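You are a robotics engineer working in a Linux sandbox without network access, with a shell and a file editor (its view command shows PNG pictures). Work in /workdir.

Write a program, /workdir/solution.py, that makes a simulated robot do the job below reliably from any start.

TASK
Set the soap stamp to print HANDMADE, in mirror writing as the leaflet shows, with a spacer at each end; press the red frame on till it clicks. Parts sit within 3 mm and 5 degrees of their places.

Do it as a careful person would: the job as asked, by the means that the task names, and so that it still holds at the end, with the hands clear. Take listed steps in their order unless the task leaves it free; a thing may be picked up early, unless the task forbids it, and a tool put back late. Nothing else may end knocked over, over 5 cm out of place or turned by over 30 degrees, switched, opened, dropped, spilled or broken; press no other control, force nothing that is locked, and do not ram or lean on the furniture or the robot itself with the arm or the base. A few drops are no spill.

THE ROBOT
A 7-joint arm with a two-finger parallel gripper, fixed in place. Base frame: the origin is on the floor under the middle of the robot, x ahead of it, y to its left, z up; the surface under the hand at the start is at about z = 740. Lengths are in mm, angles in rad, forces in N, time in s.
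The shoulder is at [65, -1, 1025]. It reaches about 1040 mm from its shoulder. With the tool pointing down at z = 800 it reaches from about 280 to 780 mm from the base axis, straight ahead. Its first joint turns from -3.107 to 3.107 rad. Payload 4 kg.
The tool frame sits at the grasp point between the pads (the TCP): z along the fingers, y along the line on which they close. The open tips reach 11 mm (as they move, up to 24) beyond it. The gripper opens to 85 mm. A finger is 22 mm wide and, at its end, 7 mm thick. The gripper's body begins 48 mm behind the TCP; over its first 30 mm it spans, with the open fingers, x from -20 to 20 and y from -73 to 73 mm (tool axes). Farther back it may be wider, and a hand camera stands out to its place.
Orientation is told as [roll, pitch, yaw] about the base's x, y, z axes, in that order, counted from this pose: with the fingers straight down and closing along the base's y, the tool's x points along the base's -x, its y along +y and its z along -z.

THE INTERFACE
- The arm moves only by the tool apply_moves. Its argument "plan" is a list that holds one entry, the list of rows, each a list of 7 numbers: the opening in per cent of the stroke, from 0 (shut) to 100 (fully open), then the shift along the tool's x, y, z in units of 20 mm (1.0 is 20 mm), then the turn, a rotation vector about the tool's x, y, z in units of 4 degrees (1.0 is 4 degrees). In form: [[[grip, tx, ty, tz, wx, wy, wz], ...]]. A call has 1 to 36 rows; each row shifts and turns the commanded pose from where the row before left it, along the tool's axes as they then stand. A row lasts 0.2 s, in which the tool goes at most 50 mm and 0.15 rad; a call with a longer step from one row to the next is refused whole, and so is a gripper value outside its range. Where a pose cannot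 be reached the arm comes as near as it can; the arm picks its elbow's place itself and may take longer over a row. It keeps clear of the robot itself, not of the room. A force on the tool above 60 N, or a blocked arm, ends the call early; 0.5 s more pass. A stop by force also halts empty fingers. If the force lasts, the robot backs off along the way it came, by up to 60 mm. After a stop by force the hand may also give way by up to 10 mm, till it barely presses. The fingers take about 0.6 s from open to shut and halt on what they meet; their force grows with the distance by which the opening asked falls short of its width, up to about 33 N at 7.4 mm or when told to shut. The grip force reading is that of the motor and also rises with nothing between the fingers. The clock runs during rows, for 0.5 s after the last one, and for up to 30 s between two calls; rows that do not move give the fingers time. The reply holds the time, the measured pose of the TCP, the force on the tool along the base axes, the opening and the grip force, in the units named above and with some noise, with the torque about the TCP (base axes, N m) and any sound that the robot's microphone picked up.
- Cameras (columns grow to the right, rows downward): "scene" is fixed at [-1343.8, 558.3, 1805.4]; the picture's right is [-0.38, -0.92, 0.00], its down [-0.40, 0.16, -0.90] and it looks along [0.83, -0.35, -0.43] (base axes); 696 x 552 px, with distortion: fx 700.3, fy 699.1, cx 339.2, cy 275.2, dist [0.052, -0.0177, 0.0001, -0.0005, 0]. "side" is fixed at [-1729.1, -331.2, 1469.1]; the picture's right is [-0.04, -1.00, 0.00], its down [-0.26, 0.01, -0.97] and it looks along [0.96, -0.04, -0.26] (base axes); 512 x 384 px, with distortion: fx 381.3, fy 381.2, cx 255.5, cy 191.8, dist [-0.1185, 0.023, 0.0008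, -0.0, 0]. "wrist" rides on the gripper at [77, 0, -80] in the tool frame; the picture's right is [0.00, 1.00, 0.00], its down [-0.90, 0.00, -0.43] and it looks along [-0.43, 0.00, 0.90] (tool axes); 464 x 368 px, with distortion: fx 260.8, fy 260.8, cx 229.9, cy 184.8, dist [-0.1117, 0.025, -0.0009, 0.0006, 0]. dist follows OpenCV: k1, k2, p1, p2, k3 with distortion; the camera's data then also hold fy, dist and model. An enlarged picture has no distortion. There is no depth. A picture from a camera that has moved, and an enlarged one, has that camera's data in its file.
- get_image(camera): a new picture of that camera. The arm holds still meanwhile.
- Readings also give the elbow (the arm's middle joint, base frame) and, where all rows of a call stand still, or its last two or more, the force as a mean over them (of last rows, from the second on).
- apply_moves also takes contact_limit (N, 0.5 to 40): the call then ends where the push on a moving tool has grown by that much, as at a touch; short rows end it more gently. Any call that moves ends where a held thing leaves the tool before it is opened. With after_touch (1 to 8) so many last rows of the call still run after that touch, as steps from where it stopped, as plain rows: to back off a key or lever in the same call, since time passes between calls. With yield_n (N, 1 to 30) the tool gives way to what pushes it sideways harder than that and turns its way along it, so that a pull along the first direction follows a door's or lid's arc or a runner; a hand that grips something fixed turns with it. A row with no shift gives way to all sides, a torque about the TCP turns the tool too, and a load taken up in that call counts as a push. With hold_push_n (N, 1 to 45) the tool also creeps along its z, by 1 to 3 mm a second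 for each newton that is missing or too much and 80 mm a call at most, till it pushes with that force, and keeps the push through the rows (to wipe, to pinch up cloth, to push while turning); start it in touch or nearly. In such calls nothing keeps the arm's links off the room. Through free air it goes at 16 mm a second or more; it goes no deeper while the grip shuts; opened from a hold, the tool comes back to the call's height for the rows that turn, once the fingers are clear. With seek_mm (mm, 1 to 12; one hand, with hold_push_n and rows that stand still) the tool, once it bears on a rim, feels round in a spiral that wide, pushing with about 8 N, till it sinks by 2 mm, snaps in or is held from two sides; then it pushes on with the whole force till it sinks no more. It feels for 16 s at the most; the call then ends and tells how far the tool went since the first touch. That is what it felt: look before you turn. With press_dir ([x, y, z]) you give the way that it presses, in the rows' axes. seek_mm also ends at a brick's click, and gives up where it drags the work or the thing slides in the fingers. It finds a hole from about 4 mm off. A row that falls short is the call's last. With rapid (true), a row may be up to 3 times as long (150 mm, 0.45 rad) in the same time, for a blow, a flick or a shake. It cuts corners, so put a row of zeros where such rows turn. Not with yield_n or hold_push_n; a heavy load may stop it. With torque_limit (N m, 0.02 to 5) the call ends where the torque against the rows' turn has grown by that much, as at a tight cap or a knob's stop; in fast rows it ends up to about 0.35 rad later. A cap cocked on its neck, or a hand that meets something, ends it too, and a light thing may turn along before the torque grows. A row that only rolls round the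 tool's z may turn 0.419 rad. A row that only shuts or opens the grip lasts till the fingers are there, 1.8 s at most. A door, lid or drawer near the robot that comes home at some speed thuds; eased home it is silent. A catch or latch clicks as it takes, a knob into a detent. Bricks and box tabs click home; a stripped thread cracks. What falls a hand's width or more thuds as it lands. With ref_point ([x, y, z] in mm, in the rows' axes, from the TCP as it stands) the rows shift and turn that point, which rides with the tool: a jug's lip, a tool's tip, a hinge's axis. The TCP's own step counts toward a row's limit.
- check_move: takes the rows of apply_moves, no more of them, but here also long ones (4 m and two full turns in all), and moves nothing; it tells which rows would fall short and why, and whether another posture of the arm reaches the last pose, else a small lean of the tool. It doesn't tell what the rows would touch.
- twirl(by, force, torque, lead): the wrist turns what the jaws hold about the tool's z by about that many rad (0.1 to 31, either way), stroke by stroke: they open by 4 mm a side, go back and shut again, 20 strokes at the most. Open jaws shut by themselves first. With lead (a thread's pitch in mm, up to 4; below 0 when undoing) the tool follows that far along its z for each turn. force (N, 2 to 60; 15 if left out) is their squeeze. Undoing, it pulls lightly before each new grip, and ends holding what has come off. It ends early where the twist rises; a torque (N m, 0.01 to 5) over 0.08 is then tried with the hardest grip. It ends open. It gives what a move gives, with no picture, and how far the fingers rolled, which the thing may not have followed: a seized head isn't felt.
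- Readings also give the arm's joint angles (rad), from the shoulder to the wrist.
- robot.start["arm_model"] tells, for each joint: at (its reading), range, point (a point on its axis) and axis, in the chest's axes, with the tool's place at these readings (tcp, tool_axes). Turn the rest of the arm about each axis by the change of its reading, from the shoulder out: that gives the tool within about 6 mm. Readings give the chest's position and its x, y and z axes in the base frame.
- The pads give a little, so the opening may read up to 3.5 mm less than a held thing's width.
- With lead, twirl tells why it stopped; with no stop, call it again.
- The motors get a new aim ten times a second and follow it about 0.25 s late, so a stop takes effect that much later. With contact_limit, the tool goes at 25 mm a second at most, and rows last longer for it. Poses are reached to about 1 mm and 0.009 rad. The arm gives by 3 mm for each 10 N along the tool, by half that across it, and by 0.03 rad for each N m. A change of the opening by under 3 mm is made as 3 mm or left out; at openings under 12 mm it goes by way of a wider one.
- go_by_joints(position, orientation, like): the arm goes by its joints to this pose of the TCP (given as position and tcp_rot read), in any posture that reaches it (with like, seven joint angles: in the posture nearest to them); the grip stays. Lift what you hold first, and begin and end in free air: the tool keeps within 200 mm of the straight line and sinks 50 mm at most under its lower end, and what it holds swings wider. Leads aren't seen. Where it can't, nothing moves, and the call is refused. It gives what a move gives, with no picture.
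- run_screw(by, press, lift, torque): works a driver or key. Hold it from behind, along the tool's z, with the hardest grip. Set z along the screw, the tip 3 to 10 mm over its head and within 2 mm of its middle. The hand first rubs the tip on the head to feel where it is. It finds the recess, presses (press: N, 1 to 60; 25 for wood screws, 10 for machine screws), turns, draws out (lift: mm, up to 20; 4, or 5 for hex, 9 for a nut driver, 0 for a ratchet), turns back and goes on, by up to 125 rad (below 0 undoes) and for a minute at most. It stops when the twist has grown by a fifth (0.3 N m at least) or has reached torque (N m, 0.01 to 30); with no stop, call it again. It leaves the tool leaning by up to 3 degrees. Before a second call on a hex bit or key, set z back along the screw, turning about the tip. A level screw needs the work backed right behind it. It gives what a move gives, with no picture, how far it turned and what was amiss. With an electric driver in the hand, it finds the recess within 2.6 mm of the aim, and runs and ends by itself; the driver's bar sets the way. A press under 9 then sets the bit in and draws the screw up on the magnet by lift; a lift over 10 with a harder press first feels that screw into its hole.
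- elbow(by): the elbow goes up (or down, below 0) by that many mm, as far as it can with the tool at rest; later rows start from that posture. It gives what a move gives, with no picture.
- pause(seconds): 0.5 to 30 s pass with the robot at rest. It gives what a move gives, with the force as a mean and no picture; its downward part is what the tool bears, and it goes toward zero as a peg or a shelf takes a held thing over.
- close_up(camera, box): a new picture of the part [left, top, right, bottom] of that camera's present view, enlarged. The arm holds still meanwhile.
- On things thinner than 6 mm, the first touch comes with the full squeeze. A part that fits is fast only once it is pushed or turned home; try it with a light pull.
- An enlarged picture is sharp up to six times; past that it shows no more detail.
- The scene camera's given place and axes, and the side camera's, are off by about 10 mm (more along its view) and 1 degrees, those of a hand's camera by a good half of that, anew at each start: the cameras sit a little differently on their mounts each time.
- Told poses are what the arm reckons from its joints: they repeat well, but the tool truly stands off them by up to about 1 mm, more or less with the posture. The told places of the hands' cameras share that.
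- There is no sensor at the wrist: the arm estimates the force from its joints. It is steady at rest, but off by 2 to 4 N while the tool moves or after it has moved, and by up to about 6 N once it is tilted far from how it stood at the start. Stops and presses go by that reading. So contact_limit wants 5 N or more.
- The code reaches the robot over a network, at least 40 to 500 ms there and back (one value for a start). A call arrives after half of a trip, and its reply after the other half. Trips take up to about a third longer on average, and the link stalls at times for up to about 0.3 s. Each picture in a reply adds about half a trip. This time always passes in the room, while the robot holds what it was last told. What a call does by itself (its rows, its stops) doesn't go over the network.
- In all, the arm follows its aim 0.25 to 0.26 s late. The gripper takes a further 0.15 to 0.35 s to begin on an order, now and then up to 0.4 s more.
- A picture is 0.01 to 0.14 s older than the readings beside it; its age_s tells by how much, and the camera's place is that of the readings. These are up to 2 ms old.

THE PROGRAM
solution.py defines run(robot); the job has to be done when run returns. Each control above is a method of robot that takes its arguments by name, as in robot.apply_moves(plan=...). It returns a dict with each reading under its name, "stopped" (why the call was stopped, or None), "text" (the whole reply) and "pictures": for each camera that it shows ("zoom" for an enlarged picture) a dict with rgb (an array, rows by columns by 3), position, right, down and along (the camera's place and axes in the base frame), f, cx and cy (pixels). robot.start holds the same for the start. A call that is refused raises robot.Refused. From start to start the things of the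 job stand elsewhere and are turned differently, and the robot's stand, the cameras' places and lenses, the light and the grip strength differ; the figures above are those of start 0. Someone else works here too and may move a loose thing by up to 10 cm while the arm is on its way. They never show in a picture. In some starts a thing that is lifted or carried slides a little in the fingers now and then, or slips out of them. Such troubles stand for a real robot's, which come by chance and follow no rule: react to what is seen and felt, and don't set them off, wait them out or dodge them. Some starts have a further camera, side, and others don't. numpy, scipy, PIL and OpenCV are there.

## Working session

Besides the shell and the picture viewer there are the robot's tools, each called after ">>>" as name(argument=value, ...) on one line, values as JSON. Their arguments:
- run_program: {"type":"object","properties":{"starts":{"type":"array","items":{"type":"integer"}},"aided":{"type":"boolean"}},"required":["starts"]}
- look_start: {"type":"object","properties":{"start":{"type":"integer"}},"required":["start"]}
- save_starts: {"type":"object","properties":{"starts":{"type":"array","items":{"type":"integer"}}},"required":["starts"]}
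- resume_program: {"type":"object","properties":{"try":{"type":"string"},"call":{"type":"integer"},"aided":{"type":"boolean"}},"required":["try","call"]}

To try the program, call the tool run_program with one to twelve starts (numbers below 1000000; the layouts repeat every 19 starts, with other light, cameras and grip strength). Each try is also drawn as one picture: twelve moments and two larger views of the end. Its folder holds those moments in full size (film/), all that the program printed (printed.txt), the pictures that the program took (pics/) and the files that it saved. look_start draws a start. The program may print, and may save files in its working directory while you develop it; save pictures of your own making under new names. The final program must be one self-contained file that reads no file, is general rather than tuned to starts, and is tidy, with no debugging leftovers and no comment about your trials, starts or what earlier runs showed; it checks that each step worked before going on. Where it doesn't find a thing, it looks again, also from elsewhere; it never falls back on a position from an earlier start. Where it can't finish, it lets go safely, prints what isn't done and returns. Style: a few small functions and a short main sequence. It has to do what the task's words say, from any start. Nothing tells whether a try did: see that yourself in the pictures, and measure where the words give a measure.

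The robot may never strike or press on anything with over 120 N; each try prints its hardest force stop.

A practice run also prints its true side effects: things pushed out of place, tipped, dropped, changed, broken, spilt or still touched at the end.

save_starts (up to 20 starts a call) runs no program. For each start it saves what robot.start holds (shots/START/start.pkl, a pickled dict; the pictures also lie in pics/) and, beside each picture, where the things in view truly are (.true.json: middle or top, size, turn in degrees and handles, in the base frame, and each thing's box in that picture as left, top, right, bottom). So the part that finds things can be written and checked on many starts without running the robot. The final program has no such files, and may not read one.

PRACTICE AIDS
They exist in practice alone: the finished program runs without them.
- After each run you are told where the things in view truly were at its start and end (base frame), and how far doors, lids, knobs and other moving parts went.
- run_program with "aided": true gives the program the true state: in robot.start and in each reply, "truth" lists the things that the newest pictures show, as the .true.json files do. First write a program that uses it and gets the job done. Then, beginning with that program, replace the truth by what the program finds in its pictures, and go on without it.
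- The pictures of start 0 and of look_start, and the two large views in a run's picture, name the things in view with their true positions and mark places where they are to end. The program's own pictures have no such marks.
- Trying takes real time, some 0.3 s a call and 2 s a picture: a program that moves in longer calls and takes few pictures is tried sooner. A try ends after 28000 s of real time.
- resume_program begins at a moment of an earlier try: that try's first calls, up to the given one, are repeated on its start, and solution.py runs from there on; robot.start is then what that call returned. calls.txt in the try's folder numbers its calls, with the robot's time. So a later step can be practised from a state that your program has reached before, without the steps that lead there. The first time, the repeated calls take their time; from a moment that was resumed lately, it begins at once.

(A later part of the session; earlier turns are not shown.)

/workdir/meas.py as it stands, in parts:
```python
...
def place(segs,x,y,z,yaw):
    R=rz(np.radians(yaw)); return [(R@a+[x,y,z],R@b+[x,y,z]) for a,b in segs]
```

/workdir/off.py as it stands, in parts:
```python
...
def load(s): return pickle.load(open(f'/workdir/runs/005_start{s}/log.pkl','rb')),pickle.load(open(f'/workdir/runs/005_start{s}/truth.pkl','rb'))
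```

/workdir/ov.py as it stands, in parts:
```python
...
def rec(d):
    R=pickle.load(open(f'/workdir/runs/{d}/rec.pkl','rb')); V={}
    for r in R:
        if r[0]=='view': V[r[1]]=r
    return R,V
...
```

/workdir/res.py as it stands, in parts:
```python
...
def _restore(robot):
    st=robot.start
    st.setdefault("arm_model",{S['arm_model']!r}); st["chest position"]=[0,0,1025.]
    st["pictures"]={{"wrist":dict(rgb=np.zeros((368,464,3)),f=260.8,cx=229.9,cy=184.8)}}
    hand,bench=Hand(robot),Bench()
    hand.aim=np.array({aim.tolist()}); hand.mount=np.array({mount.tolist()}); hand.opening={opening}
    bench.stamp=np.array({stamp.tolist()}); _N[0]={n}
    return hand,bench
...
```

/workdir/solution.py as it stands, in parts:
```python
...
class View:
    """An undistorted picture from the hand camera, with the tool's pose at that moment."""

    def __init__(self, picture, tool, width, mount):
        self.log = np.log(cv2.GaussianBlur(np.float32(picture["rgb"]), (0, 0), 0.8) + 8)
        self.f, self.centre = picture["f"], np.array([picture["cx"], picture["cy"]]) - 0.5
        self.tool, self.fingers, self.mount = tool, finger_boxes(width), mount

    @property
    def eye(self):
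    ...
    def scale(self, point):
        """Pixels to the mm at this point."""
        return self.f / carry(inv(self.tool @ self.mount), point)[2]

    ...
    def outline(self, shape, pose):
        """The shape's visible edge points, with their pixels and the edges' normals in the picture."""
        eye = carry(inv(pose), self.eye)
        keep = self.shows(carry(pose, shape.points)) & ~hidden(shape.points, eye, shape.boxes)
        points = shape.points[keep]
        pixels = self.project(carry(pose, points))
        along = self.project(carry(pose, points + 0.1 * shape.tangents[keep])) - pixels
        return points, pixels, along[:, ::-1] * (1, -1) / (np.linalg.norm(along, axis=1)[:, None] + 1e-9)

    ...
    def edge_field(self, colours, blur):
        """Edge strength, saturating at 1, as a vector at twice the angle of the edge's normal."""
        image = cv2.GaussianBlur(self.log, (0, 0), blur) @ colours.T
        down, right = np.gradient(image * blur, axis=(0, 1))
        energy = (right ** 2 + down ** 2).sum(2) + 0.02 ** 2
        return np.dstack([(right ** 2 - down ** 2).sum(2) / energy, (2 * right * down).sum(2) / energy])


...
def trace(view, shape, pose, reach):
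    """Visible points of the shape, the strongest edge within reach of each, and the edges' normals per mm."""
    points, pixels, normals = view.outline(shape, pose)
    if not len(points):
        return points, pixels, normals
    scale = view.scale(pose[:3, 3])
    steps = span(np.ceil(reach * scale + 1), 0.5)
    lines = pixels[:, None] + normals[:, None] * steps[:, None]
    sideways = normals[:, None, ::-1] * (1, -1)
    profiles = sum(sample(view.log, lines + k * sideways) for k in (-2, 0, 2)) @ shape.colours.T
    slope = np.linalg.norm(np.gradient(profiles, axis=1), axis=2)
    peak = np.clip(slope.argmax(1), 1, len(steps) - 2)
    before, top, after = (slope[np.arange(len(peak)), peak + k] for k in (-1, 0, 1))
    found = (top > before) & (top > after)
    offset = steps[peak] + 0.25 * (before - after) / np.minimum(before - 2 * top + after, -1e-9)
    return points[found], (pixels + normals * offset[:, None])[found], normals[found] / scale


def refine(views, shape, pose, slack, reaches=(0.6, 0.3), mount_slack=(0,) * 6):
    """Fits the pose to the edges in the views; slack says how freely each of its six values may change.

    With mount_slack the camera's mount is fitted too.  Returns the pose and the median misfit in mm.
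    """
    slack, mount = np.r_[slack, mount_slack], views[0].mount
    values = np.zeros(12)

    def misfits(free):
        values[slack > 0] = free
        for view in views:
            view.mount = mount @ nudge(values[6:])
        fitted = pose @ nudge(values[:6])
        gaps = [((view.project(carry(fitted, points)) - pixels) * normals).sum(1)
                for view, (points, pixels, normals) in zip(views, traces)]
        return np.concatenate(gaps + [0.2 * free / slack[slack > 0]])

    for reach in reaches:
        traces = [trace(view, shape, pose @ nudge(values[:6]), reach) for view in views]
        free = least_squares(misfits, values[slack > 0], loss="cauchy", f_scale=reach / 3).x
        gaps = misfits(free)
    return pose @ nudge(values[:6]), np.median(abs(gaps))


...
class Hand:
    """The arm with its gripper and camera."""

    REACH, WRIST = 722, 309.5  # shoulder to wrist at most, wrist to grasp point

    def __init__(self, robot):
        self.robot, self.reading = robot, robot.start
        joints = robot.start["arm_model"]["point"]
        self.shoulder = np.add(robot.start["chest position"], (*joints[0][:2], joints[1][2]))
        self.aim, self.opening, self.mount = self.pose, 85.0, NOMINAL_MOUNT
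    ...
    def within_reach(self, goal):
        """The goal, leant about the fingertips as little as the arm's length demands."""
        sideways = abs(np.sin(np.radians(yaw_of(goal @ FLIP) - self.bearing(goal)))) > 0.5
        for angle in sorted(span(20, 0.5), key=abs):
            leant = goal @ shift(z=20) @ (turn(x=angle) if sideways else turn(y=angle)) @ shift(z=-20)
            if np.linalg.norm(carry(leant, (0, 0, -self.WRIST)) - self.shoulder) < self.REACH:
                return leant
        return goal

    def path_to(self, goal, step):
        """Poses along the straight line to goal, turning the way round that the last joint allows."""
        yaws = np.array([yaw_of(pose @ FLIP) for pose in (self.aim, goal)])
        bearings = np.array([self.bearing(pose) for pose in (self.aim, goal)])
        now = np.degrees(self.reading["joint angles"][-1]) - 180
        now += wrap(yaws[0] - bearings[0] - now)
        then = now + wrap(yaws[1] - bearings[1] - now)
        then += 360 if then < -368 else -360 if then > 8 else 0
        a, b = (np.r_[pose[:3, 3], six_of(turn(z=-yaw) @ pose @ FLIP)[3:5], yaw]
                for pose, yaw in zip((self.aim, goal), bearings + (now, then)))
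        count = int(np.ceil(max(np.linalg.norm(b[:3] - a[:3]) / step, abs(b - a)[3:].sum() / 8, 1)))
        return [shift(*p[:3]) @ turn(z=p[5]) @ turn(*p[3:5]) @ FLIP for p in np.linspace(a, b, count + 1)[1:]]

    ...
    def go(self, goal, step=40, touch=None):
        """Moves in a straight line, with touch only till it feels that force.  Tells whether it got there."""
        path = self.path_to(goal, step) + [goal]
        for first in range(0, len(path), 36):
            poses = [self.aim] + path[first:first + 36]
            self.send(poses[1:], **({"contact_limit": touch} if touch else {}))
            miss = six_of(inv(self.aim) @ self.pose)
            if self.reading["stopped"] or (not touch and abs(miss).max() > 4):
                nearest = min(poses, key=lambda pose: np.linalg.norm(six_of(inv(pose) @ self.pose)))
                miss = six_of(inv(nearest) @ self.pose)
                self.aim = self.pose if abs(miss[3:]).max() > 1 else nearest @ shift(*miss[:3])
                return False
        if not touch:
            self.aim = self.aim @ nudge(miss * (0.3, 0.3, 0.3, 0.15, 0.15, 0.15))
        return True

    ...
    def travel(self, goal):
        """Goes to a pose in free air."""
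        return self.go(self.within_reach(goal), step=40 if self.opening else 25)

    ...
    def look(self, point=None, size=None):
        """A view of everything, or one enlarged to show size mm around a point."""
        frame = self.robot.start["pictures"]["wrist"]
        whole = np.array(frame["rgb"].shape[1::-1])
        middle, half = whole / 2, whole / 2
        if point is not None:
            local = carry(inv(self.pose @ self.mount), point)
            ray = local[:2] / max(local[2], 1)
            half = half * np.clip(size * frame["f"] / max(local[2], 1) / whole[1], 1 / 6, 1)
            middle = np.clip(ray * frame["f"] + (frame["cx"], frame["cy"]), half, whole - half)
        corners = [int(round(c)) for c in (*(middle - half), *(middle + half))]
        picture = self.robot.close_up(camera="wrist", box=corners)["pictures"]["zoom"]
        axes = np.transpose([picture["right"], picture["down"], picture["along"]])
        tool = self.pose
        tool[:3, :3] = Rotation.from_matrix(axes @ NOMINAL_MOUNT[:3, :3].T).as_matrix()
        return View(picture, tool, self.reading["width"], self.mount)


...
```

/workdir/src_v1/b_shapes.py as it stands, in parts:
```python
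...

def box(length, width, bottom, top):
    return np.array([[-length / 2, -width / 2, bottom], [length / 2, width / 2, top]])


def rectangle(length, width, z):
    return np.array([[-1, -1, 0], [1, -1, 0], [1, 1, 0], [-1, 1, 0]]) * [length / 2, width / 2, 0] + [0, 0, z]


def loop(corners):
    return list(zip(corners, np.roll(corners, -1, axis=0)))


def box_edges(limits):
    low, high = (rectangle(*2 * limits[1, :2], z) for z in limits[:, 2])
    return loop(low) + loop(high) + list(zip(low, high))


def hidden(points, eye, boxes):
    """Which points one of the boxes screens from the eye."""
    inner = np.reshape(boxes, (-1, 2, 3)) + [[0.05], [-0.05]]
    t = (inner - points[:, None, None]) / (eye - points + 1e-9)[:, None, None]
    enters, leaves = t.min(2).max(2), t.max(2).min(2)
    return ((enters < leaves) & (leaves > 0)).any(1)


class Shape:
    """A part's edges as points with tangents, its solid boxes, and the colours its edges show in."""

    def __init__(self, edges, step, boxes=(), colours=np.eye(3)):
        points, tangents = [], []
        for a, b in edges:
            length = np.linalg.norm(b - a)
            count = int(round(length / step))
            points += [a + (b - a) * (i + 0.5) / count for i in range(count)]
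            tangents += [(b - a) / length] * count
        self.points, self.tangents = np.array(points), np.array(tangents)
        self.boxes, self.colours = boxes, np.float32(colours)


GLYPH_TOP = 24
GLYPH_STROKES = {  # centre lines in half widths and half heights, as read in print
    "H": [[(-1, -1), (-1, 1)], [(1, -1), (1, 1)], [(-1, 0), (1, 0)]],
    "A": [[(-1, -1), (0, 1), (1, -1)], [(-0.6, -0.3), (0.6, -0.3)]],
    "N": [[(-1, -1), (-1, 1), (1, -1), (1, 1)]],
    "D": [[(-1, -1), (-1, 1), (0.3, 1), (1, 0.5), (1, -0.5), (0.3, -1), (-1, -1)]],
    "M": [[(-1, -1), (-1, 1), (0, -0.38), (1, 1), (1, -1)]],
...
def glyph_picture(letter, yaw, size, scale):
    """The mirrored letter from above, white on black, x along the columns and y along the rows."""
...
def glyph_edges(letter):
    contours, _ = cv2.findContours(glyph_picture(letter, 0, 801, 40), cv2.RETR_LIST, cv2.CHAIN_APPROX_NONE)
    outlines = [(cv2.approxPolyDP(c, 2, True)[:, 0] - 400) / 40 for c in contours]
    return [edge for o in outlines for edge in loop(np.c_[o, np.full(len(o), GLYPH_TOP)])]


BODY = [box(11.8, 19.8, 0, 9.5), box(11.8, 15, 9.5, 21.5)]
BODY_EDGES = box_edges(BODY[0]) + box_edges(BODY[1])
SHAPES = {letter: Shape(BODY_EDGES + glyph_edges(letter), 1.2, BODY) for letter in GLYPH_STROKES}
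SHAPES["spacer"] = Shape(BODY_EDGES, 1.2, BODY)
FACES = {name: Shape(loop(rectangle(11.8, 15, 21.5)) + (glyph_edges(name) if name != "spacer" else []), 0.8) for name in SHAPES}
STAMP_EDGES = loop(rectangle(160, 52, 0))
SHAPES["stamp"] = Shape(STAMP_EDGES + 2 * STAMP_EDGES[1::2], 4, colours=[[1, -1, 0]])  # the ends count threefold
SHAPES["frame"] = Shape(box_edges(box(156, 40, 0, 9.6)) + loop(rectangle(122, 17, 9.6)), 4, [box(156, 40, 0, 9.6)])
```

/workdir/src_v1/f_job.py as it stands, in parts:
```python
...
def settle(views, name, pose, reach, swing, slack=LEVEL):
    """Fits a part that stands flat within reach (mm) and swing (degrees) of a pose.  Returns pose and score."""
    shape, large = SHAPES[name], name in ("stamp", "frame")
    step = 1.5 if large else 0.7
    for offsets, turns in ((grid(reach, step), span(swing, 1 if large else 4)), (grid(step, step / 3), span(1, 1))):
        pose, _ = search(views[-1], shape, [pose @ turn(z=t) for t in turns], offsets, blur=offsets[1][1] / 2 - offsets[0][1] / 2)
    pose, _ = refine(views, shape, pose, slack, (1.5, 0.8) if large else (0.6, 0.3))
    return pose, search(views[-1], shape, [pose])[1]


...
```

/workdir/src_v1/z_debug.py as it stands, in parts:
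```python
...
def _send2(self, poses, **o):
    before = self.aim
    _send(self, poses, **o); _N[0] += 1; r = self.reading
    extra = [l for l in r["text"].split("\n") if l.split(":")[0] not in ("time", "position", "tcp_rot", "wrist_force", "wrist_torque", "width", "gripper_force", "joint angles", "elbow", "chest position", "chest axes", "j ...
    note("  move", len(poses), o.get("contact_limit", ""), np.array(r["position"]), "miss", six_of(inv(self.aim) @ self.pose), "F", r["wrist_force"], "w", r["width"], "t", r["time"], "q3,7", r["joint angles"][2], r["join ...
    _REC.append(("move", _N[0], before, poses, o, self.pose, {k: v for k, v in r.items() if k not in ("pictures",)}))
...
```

View /workdir/v/a.png

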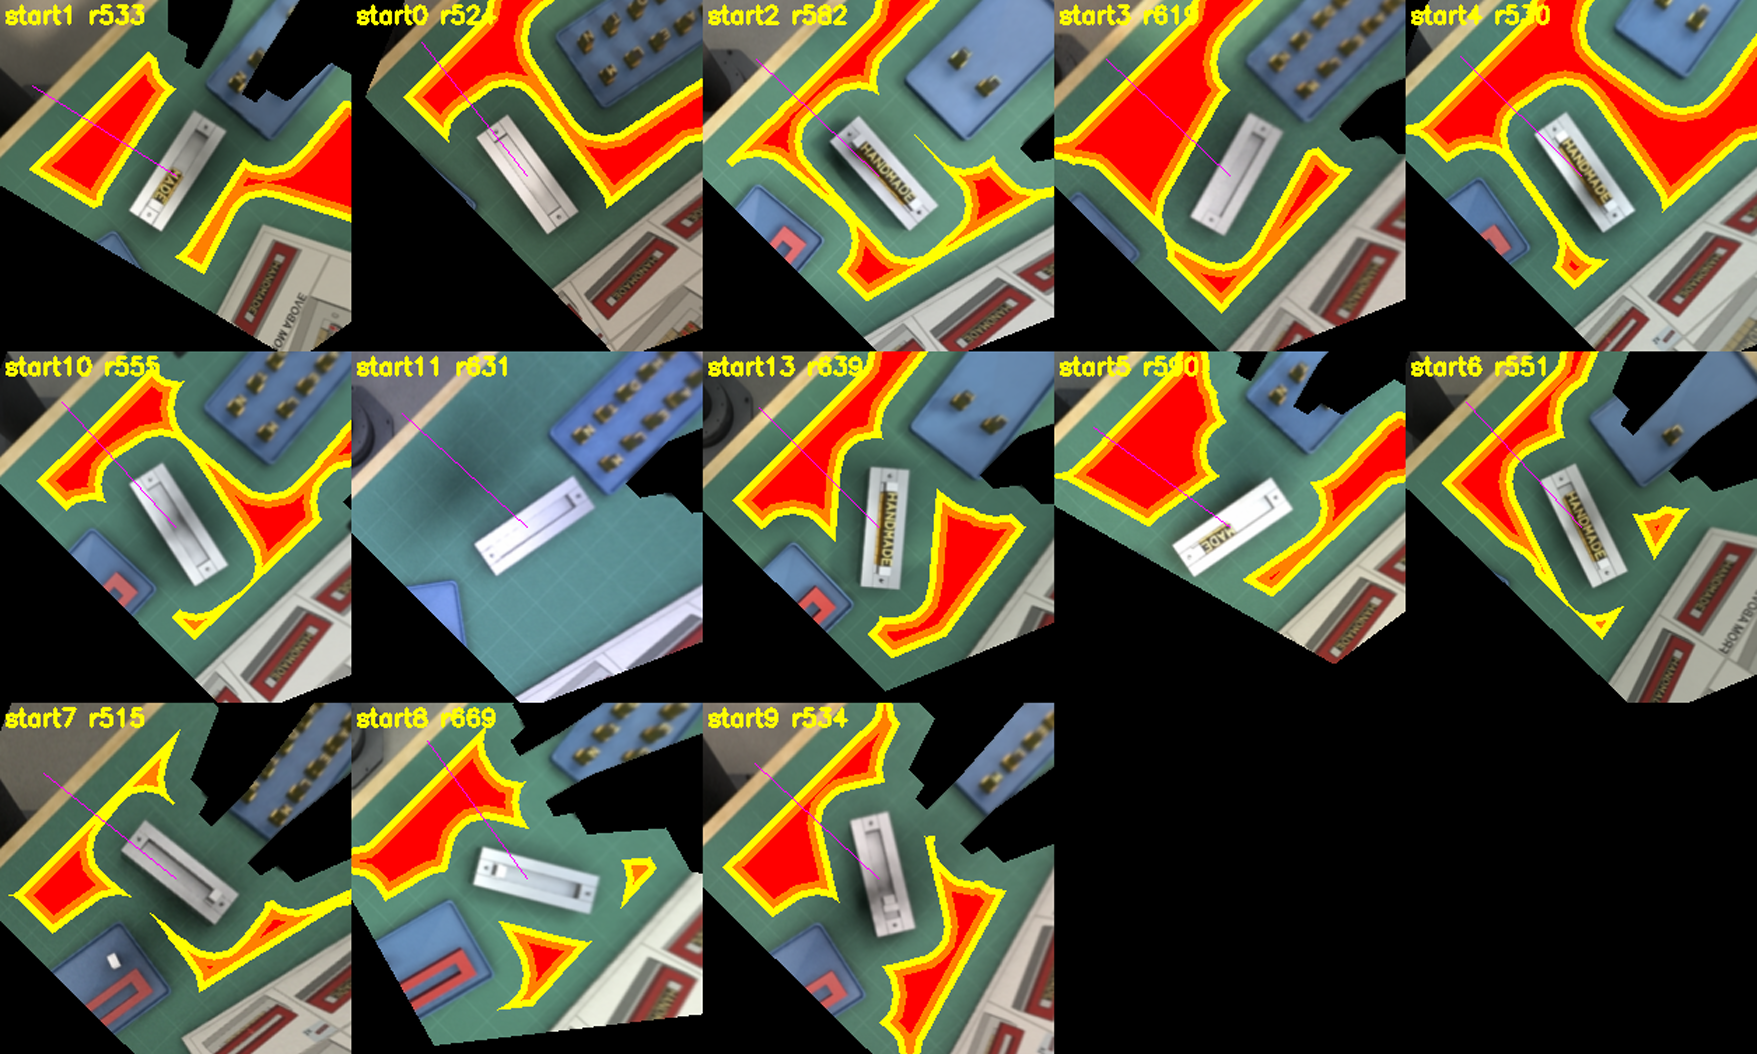

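```bash
cd /workdir && cat > src/a_geom.py <<'E'
"""Sets the soap stamp to print HANDMADE and locks the type with the red frame.

Poses are 4x4 matrices in mm and degrees.  A part's origin is the middle of its
underside (the stamp's: of its top), x runs along the row of type and y is a letter's up.
"""
from itertools import product

import cv2
import numpy as np
from scipy.optimize import least_squares
from scipy.spatial.transform import Rotation

ROW = ["spacer", *reversed("HANDMADE"), "spacer"]
PLACES = [-54.6 + 11.85 * k for k in range(9)] + [53.6]  # along the slot
STAMP_HEIGHT, SLOT_LENGTH, SLOT_DEPTH, TRAY_FLOOR = 24, 121.2, 10, 3.5


class Mishap(Exception):
    """A step went wrong and can be tried again."""


class Stuck(Exception):
    """The job cannot go on."""


# ---------------------------------------------------------------- geometry

def shift(x=0.0, y=0.0, z=0.0):
    pose = np.eye(4)
    pose[:3, 3] = x, y, z
    return pose


def turn(x=0.0, y=0.0, z=0.0):
    pose = np.eye(4)
    pose[:3, :3] = Rotation.from_rotvec([x, y, z], degrees=True).as_matrix()
    return pose


def nudge(six):
    return shift(*six[:3]) @ turn(*six[3:])


def carry(pose, points):
    return np.asarray(points) @ pose[:3, :3].T + pose[:3, 3]


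def six_of(pose):
    return np.r_[pose[:3, 3], Rotation.from_matrix(pose[:3, :3]).as_rotvec(degrees=True)]


def yaw_of(pose):
    return np.degrees(np.arctan2(pose[1, 0] - pose[0, 1], pose[0, 0] + pose[1, 1]))


def tilt_of(pose):
    return np.degrees(np.arccos(np.clip(pose[2, 2], -1, 1)))


def wrap(angle):
    return (angle + 180) % 360 - 180


def apart(a, b):
    return np.linalg.norm(a[:2, 3] - b[:2, 3])


def span(reach, step):
    return step * np.arange(-round(reach / step), round(reach / step) + 1)


def grid(reach, step):
    """Points round the origin, as far as reach along x and y, or along each axis if it has three values."""
    return np.array(list(product(*(span(r, step) for r in (reach if np.ndim(reach) else (reach, reach, 0))))))


def box(length, width, bottom, top):
    return np.array([[-length / 2, -width / 2, bottom], [length / 2, width / 2, top]])


def fill(boxes, step):
    """Points throughout the boxes."""
    return np.array([point for low, high in boxes
                     for point in product(*(np.linspace(a, b, int((b - a) / step) + 2) for a, b in zip(low, high)))])


def within(points, solids):
    """Which points lie in one of the solids; a solid is a pose with boxes."""
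    found = np.zeros(len(points), bool)
    for pose, boxes in solids:
        local = carry(inv(pose), points)
        for low, high in boxes:
            found |= ((local > low) & (local < high)).all(1)
    return found


def hidden(points, eye, solids):
    """Which points one of the solids screens from the eye."""
    found = np.zeros(len(points), bool)
    for pose, boxes in solids:
        local, rays = carry(inv(pose), points), (eye - points) @ pose[:3, :3] + 1e-9
        t = (np.reshape(boxes, (-1, 2, 3)) + [[0.05], [-0.05]] - local[:, None, None]) / rays[:, None, None]
        enters, leaves = t.min(2).max(2), t.max(2).min(2)
        found |= ((enters < leaves) & (leaves > 0)).any(1)
    return found


inv = np.linalg.inv
FLIP = turn(y=180)  # from a part's axes to those of a tool pointing down on it


E
python3 - <<'E'
p='/workdir/src/b_shapes.py'; s=open(p).read()
s=s[:s.index('def box(')]+s[s.index('def rectangle('):]
s=s[:s.index('def hidden(')]+s[s.index('class Shape'):]
s=s[:s.index('BODY = [')]+'''BODY = [box(11.8, 19.8, 0, 9.5), box(11.8, 15, 9.5, 21.5)]
BODY_EDGES = box_edges(BODY[0]) + box_edges(BODY[1])
GLYPH_EDGES = {"spacer": [], **{letter: glyph_edges(letter) for letter in GLYPH_STROKES}}
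FACES = {name: Shape(loop(rectangle(11.8, 15, 21.5)) + edges, 0.8) for name, edges in GLYPH_EDGES.items()}
SHAPES = {name: Shape(BODY_EDGES + edges, 1.2, BODY) for name, edges in GLYPH_EDGES.items()}
SHAPES["block"] = SHAPES["spacer"]  # one whose face has not been read
SHAPES["frame"] = Shape(box_edges(box(156, 40, 0, 9.6)) + loop(rectangle(122, 17, 9.6)), 4, [box(156, 40, 0, 9.6)])
STAMP_EDGES = loop(rectangle(160, 52, 0))
STAMP_BOXES = [box(160, 52, -STAMP_HEIGHT, -SLOT_DEPTH),
               *(box(160, 15.7, -SLOT_DEPTH - 1, 0) + (0, y, 0) for y in (-18.15, 18.15)),
               *(box(19.4, 52, -SLOT_DEPTH - 1, 0) + (x, 0, 0) for x in (-70.3, 70.3))]
SHAPES["stamp"] = Shape(STAMP_EDGES + 2 * STAMP_EDGES[1::2], 4, STAMP_BOXES, [[1, -1, 0]])  # the ends count threefold


'''
open(p,'w').write(s)
E
cat > src/c_view.py <<'E'
# ---------------------------------------------------------------- pictures

NOMINAL_MOUNT = shift(77, 0, -80) @ turn(y=-25.474) @ turn(z=90)  # the hand camera in the tool's axes
TIP = 24.4  # how far the nearly shut fingers reach beyond the grasp point


def finger_boxes(width):
    """The room that the gripper takes at this opening, in the tool's axes."""
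    tip = TIP - max(0, width - 25) ** 2 / 270
    parts = [(11, 0, 7.5, tip), (11, 4, 17, tip - 12), (12, 10, 30, tip - 38), (19, 6, 65, tip - 60)]
    return np.array([[[-x, y0, -70], [x, y1, z]] for x, near, far, z in parts
                     for y0, y1 in ((width / 2 + near, width / 2 + far), (-width / 2 - far, -width / 2 - near))])


class View:
    """An undistorted picture from the hand camera, with the tool's pose at that moment."""

    def __init__(self, picture, tool, width, mount, cast):
        self.log = np.log(cv2.GaussianBlur(np.float32(picture["rgb"]), (0, 0), 0.8) + 8) - np.float32(cast)
        self.f, self.centre = picture["f"], np.array([picture["cx"], picture["cy"]]) - 0.5
        self.tool, self.mount, self.screens = tool, mount, [(tool, finger_boxes(width))]

    @property
    def eye(self):
        return (self.tool @ self.mount)[:3, 3]

    def project(self, points):
        local = carry(inv(self.tool @ self.mount), points)
        return local[..., :2] / np.maximum(local[..., 2:], 1) * self.f + self.centre

    def scale(self, point):
        """Pixels to the mm at this point."""
        return self.f / carry(inv(self.tool @ self.mount), point)[2]

    def shows(self, points):
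        pixels = self.project(points)
        inside = ((pixels > 2) & (pixels < np.array(self.log.shape[1::-1]) - 3)).all(1)
        return inside & ~hidden(points, self.eye, self.screens)

    def outline(self, shape, pose):
        """The shape's visible edge points, with their pixels and the edges' normals in the picture."""
        placed = carry(pose, shape.points)
        keep = self.shows(placed) & ~hidden(placed, self.eye, [(pose, shape.boxes)])
        pixels = self.project(placed[keep])
        along = self.project(carry(pose, shape.points[keep] + 0.1 * shape.tangents[keep])) - pixels
        normals = along[:, ::-1] * (1, -1) / (np.linalg.norm(along, axis=1)[:, None] + 1e-9)
        return shape.points[keep], pixels, normals

    def plan(self, pose, reach, step):
        """Points on a grid in the pose's xy plane, the picture's colours there, and which of them it shows."""
        x, y = np.meshgrid(span(reach, step), span(reach, step))
        points = carry(pose, np.dstack([x, y, 0 * x]))
        return points, sample(self.log, self.project(points)), self.shows(points.reshape(-1, 3)).reshape(x.shape)

    def edge_field(self, colours, blur):
        """Edge strength, saturating at 1, as a vector at twice the angle of the edge's normal."""
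        image = cv2.GaussianBlur(self.log, (0, 0), blur) @ colours.T
        down, right = np.gradient(image * blur, axis=(0, 1))
        energy = (right ** 2 + down ** 2).sum(2) + 0.02 ** 2
        return np.float32(np.dstack([(right ** 2 - down ** 2).sum(2) / energy, (2 * right * down).sum(2) / energy]))


def sample(image, pixels, border=cv2.BORDER_REPLICATE):
    return np.atleast_3d(cv2.remap(image, np.float32(pixels), None, cv2.INTER_LINEAR, borderMode=border))


def rank(views, shape, poses, offsets=((0, 0, 0),), blur=0.15):
    """Each pose, shifted by the offset at which its edges agree best with the views, and that score; best first."""
    fields = [view.edge_field(shape.colours, max(0.8, blur * view.scale(poses[0][:3, 3]))) for view in views]
    offsets, ranking = np.asarray(offsets), []
    for pose in poses:
        sums, count = np.zeros(len(offsets)), 0
        for view, field in zip(views, fields):
            points, _, normals = view.outline(shape, pose)
            if len(points):
                seen = sample(field, view.project(carry(pose, points) + offsets[:, None]), cv2.BORDER_CONSTANT)
                wanted = np.c_[normals[:, 0] ** 2 - normals[:, 1] ** 2, 2 * normals.prod(1)]
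                sums += seen.reshape(len(offsets), -1) @ wanted.ravel()
            count += max(len(points), len(shape.points) / 4)
        ranking.append((shift(*offsets[sums.argmax()]) @ pose, sums.max() / count))
    return sorted(ranking, key=lambda entry: -entry[1])


def agreement(views, shape, pose):
    return rank(views, shape, [pose])[0][1]


def trace(view, shape, pose, reach):
    """Visible points of the shape, the strongest edge within reach of each, and the edges' normals per mm."""
    points, pixels, normals = view.outline(shape, pose)
    if not len(points):
        return points, pixels, normals
    scale = view.scale(pose[:3, 3])
    steps = span(np.ceil(reach * scale + 1), 0.5)
    lines = pixels[:, None] + normals[:, None] * steps[:, None]
    sideways = normals[:, None, ::-1] * (1, -1)
    profiles = sum(sample(view.log, lines + k * sideways) for k in (-2, 0, 2)) @ shape.colours.T
    slope = np.linalg.norm(np.gradient(profiles, axis=1), axis=2)
    peak = np.clip(slope.argmax(1), 1, len(steps) - 2)
    before, top, after = (slope[np.arange(len(peak)), peak + k] for k in (-1, 0, 1))
    found = (top > before) & (top > after)
    offset = steps[peak] + 0.25 * (before - after) / np.minimum(before - 2 * top + after, -1e-9)
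    return points[found], (pixels + normals * offset[:, None])[found], normals[found] / scale


def refine(views, shape, pose, slack, reaches=(0.6, 0.3), mount_slack=(0,) * 6, guesses=None):
    """Fits the pose to the edges in the views; slack says how freely each of its six values may change.

    With mount_slack the camera's mount is fitted too, beginning with a guess of the pose for each view.
    """
    slack, mount = np.r_[slack, mount_slack], views[0].mount
    values, guesses = np.zeros(12), guesses or [pose] * len(views)

    def misfits(free):
        values[slack > 0] = free
        for view in views:
            view.mount = mount @ nudge(values[6:])
        fitted = pose @ nudge(values[:6])
        gaps = np.concatenate([((view.project(carry(fitted, points)) - pixels) * normals).sum(1)
                               for view, (points, pixels, normals) in zip(views, traces)])
        return np.r_[np.sign(gaps) * np.sqrt(np.log1p((3 * gaps / reach) ** 2)), free / slack[slack > 0]]

    for reach in reaches:
        traces = [trace(view, shape, guess, reach) for view, guess in zip(views, guesses)]
        misfits(least_squares(misfits, values[slack > 0], max_nfev=30).x)
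        guesses = [pose @ nudge(values[:6])] * len(views)
    return guesses[0]


E
cat > x.py <<'E'
import pickle,glob,os,numpy as np,cv2
exec(open('src_v1/a_geom.py').read());exec(open('src_v1/b_shapes.py').read());exec(open('src_v1/c_view.py').read())
np.set_printoptions(precision=2,suppress=True)
for d in sorted(glob.glob('runs/00[679]_*')):
    R=pickle.load(open(d+'/rec.pkl','rb')); V=[r for r in R if r[0]=='view']; S=[r for r in R if r[0]=='fit' and r[2]=='stamp' and r[4]>.5][-1][3]
    o=[]
    for r in V[2:11:4]:
        v=View(*r[2:5],V[-1][5]); 
        ring=carry(S,[(x,y,-24) for x in span(80,8) for y in (-50,50)]); top=carry(S,[(x,y,0) for x in span(70,8) for y in (-18,18)])
        f=lambda p:(lambda c:np.r_[c[0]-c[1],c[2]-c[1]])(np.median(sample(v.log,v.project(p[v.shows(p)])[None]),(0,1)))
        o.append(str(f(ring))+str(f(top)))
    print(d[5:],*o)
E
python3 x.py
```

```text
006_start1 [-0.36 -0.18][ 0.   -0.04] [-0.36 -0.17][ 0.   -0.05] [-0.35 -0.18][ 0.01 -0.04]Traceback (most recent call last):
  File "/workdir/x.py", line 11, in <module>
    o.append(str(f(ring))+str(f(top)))
                 ~^^^^^^
  File "/workdir/x.py", line 10, in <lambda>
    f=lambda p:(lambda c:np.r_[c[0]-c[1],c[2]-c[1]])(np.median(sample(v.log,v.project(p[v.shows(p)])[None]),(0,1)))
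                                                               ~~~~~~^^^^^^^^^^^^^^^^^^^^^^^^^^^^^^^^^^^^^^
  File "<string>", line 63, in sample
cv2.error: OpenCV(4.12.0) /io/opencv/modules/imgproc/src/imgwarp.cpp:1703: error: (-215:Assertion failed) !_map1.empty() in function 'remap'
```

```bash
cd /workdir && sed -i 's/V\[2:11:4\]/[V[4],V[7],V[9]]/' x.py && python3 x.py
```

```text
006_start1 [-0.34 -0.17][ 0.01 -0.03] [-0.36 -0.18][ 0.   -0.06] [-0.35 -0.18][ 0.01 -0.05]
007_start0 [-0.3  -0.18][ 0.04 -0.04] [-0.31 -0.18][ 0.04 -0.03] [-0.31 -0.18][ 0.04 -0.04]
007_start2 [-0.36 -0.14][-0.02  0.04] [-0.37 -0.16][-0.01  0.04] [-0.35 -0.16][-0.01  0.05]
007_start3 [-0.34 -0.12][0.02 0.02] [-0.34 -0.12][0.03 0.01] [-0.33 -0.13][0.02 0.01]Traceback (most recent call last):
  File "/workdir/x.py", line 11, in <module>
    o.append(str(f(ring))+str(f(top)))
                 ~^^^^^^
  File "/workdir/x.py", line 10, in <lambda>
    f=lambda p:(lambda c:np.r_[c[0]-c[1],c[2]-c[1]])(np.median(sample(v.log,v.project(p[v.shows(p)])[None]),(0,1)))
                                                               ~~~~~~^^^^^^^^^^^^^^^^^^^^^^^^^^^^^^^^^^^^^^
  File "<string>", line 63, in sample
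cv2.error: OpenCV(4.12.0) /io/opencv/modules/imgproc/src/imgwarp.cpp:1703: error: (-215:Assertion failed) !_map1.empty() in function 'remap'
```

```bash
cd /workdir && sed -i 's/\[V\[4\],V\[7\],V\[9\]\]/[V[6],V[8]]/; s/00\[679\]_/009_/' x.py && python3 x.py
```

```text
009_start10 [-0.24 -0.06][-0.22 -0.08] [-0.35 -0.07][-0.39 -0.11]
009_start11 [-0.38  0.02][-0.03  0.16] [-0.38  0.04][-0.01  0.05]
009_start13 [-0.37 -0.13][-0.03 -0.01] [-0.39 -0.14][-0.02 -0.01]
009_start5 [-0.38 -0.14][ 0.01 -0.05] [-0.38 -0.14][ 0.01 -0.05]
009_start6 [-0.38 -0.16][-0.02 -0.03] [-0.39 -0.16][-0.02 -0.02]
009_start7 [-0.35 -0.16][ 0.01 -0.02] [-0.36 -0.16][ 0.01 -0.03]
009_start8 [-0.39 -0.13][-0.04  0.  ] [-0.39 -0.14][-0.02 -0.03]
009_start9 [-0.32 -0.14][ 0.04 -0.01] [-0.32 -0.14][ 0.04 -0.  ]
```

```bash
cd /workdir && sed -i 's/def __init__(self, picture, tool, width, mount, cast):/def __init__(self, picture, tool, width, mount):/; s/ + 8) - np.float32(cast)/ + 8)/' src/c_view.py && cat > src/d_find.py <<'E'
# ---------------------------------------------------------------- finding parts in a picture

SYMMETRIC = ("H", "N", "spacer", "frame", "stamp")  # the same both ways round
LEVEL = (2, 2, 2, 0, 0, 3)  # slack for a part that stands flat
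FREE = (3, 3, 3, 5, 5, 5)


def tint(colours):
    """Red and blue over green."""
    return colours[..., ::2] - colours[..., 1:2]


def best_spot(view, level, size, gap, known=(), red=False):
    """The pose on this level where something of this size stands out best from mat and trays, and its score.

    What the known solids screen does not count.
    """
    ahead = (view.tool @ view.mount)[:3, 2]
    points, colours, shown = view.plan(shift(*view.eye + ahead * (level - view.eye[2]) / ahead[2]), 320, 2)
    warmth = np.where(shown, tint(colours)[..., 0], -0.15)
    below = points.reshape(-1, 3) + 0.3 * (points.reshape(-1, 3) - view.eye)
    warmth[hidden(below, view.eye, known).reshape(shown.shape)] = -1
    thing, redness = np.clip((warmth + 0.2) / 0.14, 0, 1), np.clip((warmth - 0.25) / 0.2, 0, 1)
    wanted = np.where(shown, redness, 0.4) if red else thing - redness
    x, y = np.meshgrid(*[span(max(size) / 2 + gap + 16, 2)] * 2)
    yaws, scores = np.arange(0, 180, 4 if size[0] != size[1] else 180), []
    for cos, sin in zip(np.cos(np.radians(yaws)), np.sin(np.radians(yaws))):
        beyond = np.maximum(abs(x * cos + y * sin) - size[0] / 2, abs(y * cos - x * sin) - size[1] / 2)
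        inside, around = (beyond < 0) & (beyond > (-10 if red else -30)), (beyond > gap) & (beyond < gap + 8)
        scores.append(cv2.filter2D(wanted, -1, inside / inside.sum()) - cv2.filter2D(thing, -1, around / around.sum()))
    k, row, column = np.unravel_index(np.argmax(scores), np.shape(scores))
    return shift(*points[row, column]) @ turn(z=yaws[k]), scores[k][row, column]


def read_glyph(view, place, reach):
    """The letter that stands within reach of a place, or None, and its pose."""
    scale, size, guesses = 4, 57, []
    brightness = np.exp(view.plan(shift(*place[:3, 3] + (0, 0, GLYPH_TOP)), reach + 7, 1 / scale)[1][..., 0])
    for letter, yaw in product(GLYPH_STROKES, range(0, 360, 8)):
        glyph = cv2.GaussianBlur(np.float32(glyph_picture(letter, yaw, size, scale)), (0, 0), 1.2)
        _, likeness, _, (column, row) = cv2.minMaxLoc(cv2.matchTemplate(brightness, glyph, cv2.TM_CCOEFF_NORMED))
        spot = place[:3, 3] + (column / scale - reach, row / scale - reach, 0)
        guesses.append((likeness, letter, shift(*spot) @ turn(z=yaw)))
    readings = []
    for likeness, letter, pose in sorted(guesses, key=lambda guess: -guess[0])[:25]:
        pose, score = rank([view], SHAPES[letter], [pose @ turn(z=t) for t in (-3, 0, 3)], grid(0.3, 0.3))[0]
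        readings.append(((likeness + score) / 2, letter, pose))
    score, letter, pose = max(readings, key=lambda reading: reading[0])
    return letter if score > 0.7 else None, pose


def settle(views, name, pose, reach, swing, slack=LEVEL):
    """Fits a part that stands flat within reach (mm) and swing (degrees) of a pose.  Returns pose and score."""
    shape, large = SHAPES[name], name in ("stamp", "frame")
    step = 1.5 if large else 0.7
    for reach, step, turns in ((reach, step, span(swing, 1 if large else 4)), (step, step / 3, span(1, 1))):
        pose, _ = rank(views[-1:], shape, [pose @ turn(z=t) for t in turns], grid(reach, step), blur=step / 2)[0]
    pose = refine(views, shape, pose, slack, (1.5, 0.8) if large else (0.6, 0.3))
    return pose, agreement(views[-1:], shape, pose)


def triangulate(views, shape, guesses, reach, step, solids):
    """Fits a part that may lie anyhow: in the first view across the line of sight, in the others along it."""
    sight = guesses[0][:3, 3] - views[0].eye
    camera = Rotation.align_vectors([sight], [(0, 0, 1)])[0]
    ranking = rank(views[:1], shape, guesses, camera.apply(grid(reach, step)), blur=step / 2)
    depths = camera.apply(grid((step, step, 25), step))
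    ranking = rank(views, shape, [pose for pose, _ in ranking[:150]], depths, blur=step / 2)
    for view in views:
        view.screens += solids
    poses = [refine(views, shape, pose, FREE, (step, step / 2, step / 4)) for pose, _ in ranking[:15]]
    return rank(views, shape, poses)[0]


E
cat > src/e_hand.py <<'E'
# ---------------------------------------------------------------- the hand

class Hand:
    """The arm with its gripper and camera."""

    REACH, WRIST = 722, 309.5  # shoulder to wrist at most, wrist to grasp point

    def __init__(self, robot):
        self.robot, self.reading = robot, robot.start
        joints = robot.start["arm_model"]["point"]
        self.shoulder = np.add(robot.start["chest position"], (*joints[0][:2], joints[1][2]))
        self.aim, self.opening, self.mount = self.pose, 85.0, NOMINAL_MOUNT
        self.held = None  # the held part's pose in the tool's axes
        self.snapped = False

    @property
    def pose(self):
        pose = shift(*self.reading["position"])
        pose[:3, :3] = Rotation.from_euler("xyz", self.reading["tcp_rot"]).as_matrix()
        return pose @ FLIP

    def bearing(self, pose):
        x, y = pose[:2, 3] - self.shoulder[:2]
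        return np.degrees(np.arctan2(y, x))

    def stretch(self, pose):
        """From the shoulder to the wrist with the tool at this pose."""
        return np.linalg.norm(carry(pose, (0, 0, -self.WRIST)) - self.shoulder)

    def within_reach(self, goal):
        """The goal, leant about the fingertips as little as the arm's length demands."""
        sideways = abs(np.sin(np.radians(yaw_of(goal @ FLIP) - self.bearing(goal)))) > 0.5
        leans = (turn(x=angle) if sideways else turn(y=angle) for angle in sorted(span(20, 0.5), key=abs))
        poses = (goal @ shift(z=20) @ lean @ shift(z=-20) for lean in leans)
        return next((pose for pose in poses if self.stretch(pose) < self.REACH), goal)

    def path_to(self, goal, step):
        """Poses along the straight line to goal, turning the way round that the last joint allows."""
        yaws = np.array([yaw_of(pose @ FLIP) for pose in (self.aim, goal)])
        bearings = np.array([self.bearing(pose @ shift(z=-self.WRIST)) for pose in (self.aim, goal)])
        now = np.degrees(self.reading["joint angles"][-1]) - 180
        now += wrap(yaws[0] - bearings[0] - now)
        then = now + wrap(yaws[1] - bearings[1] - now)
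        then += 360 if then < -368 else -360 if then > 8 else 0
        a, b = (np.r_[pose[:3, 3], six_of(turn(z=-yaw) @ pose @ FLIP)[3:5], yaw]
                for pose, yaw in zip((self.aim, goal), bearings + (now, then)))
        count = int(np.ceil(max(np.linalg.norm(b[:3] - a[:3]) / step, abs(b - a)[3:].sum() / 8, 1)))
        return [shift(*p[:3]) @ turn(z=p[5]) @ turn(*p[3:5]) @ FLIP for p in np.linspace(a, b, count + 1)[1:]]

    def send(self, poses, **options):
        """One call that moves the tool through the poses."""
        steps = [six_of(inv(a) @ b) / (20, 20, 20, 4, 4, 4) for a, b in zip([self.aim] + poses, poses)]
        rows = [[self.opening / 0.85, *map(float, step)] for step in steps]
        self.reading, before, self.aim = self.robot.apply_moves(plan=[rows], **options), self.aim, poses[-1]
        heard = self.reading["text"].partition("heard:")[2]
        self.snapped |= "snap" in heard or "click" in heard
        if self.reading["stopped"]:
            nearest = min([before] + poses, key=lambda pose: np.linalg.norm(six_of(inv(pose) @ self.pose)))
            miss = six_of(inv(nearest) @ self.pose)
            self.aim = self.pose if abs(miss[3:]).max() > 1 else nearest @ shift(*miss[:3])
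        if self.held is not None and self.reading["width"] < 5:
            self.held = None
            raise Mishap("a part slipped out of the fingers")

    def go(self, goal, step=40, touch=None):
        """Moves in a straight line, with touch only till it feels that force.  Tells whether it got there."""
        path = self.path_to(goal, step) + [goal]
        for first in range(0, len(path), 36):
            self.send(path[first:first + 36], **({"contact_limit": touch} if touch else {}))
            miss = six_of(inv(self.aim) @ self.pose)
            if self.reading["stopped"] or (not touch and abs(miss).max() > 4):
                self.aim = self.aim if self.reading["stopped"] else self.pose
                return False
        if not touch:
            self.aim = self.aim @ nudge(miss * (0.3, 0.3, 0.3, 0.15, 0.15, 0.15))
        return True

    def land(self, goal, press):
        """Feels its way to a goal and pushes on by press mm.  Tells whether nothing stopped it well short."""
        way = goal[:3, 3] - self.aim[:3, 3]
        way /= np.linalg.norm(way)
        if self.go(shift(*-14 * way) @ goal, step=4, touch=7):
            self.go(goal, step=1.2, touch=7)
        if (goal[:3, 3] - self.pose[:3, 3]) @ way > 6.5:
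            return False
        self.send([shift(*(press - back) * way) @ goal for back in (3, 1.5, 0, 0)])
        return True

    def travel(self, goal):
        """Goes to a pose in free air."""
        return self.go(self.within_reach(goal), step=40 if self.held is None else 25)

    def rise_to(self, height):
        if height > self.aim[2, 3]:
            self.go(self.within_reach(shift(z=height - self.aim[2, 3]) @ self.aim), step=12)

    def grip(self, part, least):
        """Shuts the fingers on a part at this pose, which is at least that wide."""
        opening, self.opening = self.opening, 0
        self.send([self.aim] * 3)
        if self.reading["width"] < least:
            self.let_go(opening)
            raise Mishap("the fingers missed a part")
        self.held = inv(self.pose) @ part

    def let_go(self, opening=None):
        """Opens the fingers and draws them back."""
        self.held, self.opening = None, opening or self.reading["width"] + 7.5
        self.send([self.aim] * 3)
        self.go(self.within_reach(self.aim @ shift(z=-32)), step=8)

    def look(self, point=None, size=None):
        """A view of everything, or one enlarged to show size mm around a point."""
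        frame = self.robot.start["pictures"]["wrist"]
        whole = np.array(frame["rgb"].shape[1::-1])
        middle, half = whole / 2, whole / 2
        if point is not None:
            local = carry(inv(self.pose @ self.mount), point)
            ray = local[:2] / max(local[2], 1)
            half = half * np.clip(size * frame["f"] / max(local[2], 1) / whole[1], 1 / 6, 1)
            middle = np.clip(ray * frame["f"] + (frame["cx"], frame["cy"]), half, whole - half)
        corners = [int(round(c)) for c in (*(middle - half), *(middle + half))]
        picture = self.robot.close_up(camera="wrist", box=corners)["pictures"]["zoom"]
        axes = np.transpose([picture["right"], picture["down"], picture["along"]])
        tool = self.pose
        tool[:3, :3] = Rotation.from_matrix(axes @ NOMINAL_MOUNT[:3, :3].T).as_matrix()
        return View(picture, tool, self.reading["width"], self.mount)


E
grep -a "EXTRA" runs/009_start5/dbg.txt | head -3 | cut -c150-600; grep -ah "EXTRA" runs/00*/dbg.txt | sed 's/.*EXTRA//; s/[0-9.]\+/N/g' | sort | uniq -c | cut -c1-420
```

```text
ow 4: the held thing left the tool; the commanded pose is now the measured one ['stopped in row 4: the held thing left the tool; the commanded pose is now the measured one']
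n row 15: the force on the tool changed by as much as was asked; the commanded pose now lies on the row's line, as far along as the tool got ["stopped in row 15: the force on the tool changed by as much as was asked; the commanded pose now lies on the row's line, as far along as the tool got"]
      4  None ['heard: snap']
      1  None ['mean force: [-N, -N, N]', 'heard: snap']
      2  None ['mean force: [-N, -N, N]']
      2  None ['mean force: [N, -N, -N]']
     12  None ['mean force: [N, -N, N]']
      5  None ['mean force: [N, N, N]']
     24  stopped in row N: the force on the tool changed by as much as was asked; the commanded pose now lies on the row's line, as far along as the tool got ["stopped in row N: the force on the tool changed by as much as was asked; the commanded pose now lies on the row's line, as far along as the tool got"]
      8  stopped in row N: the held thing left the tool; the commanded pose is now the measured one ['stopped in row N: the held thing left the tool; the commanded pose is now the measured one']
```

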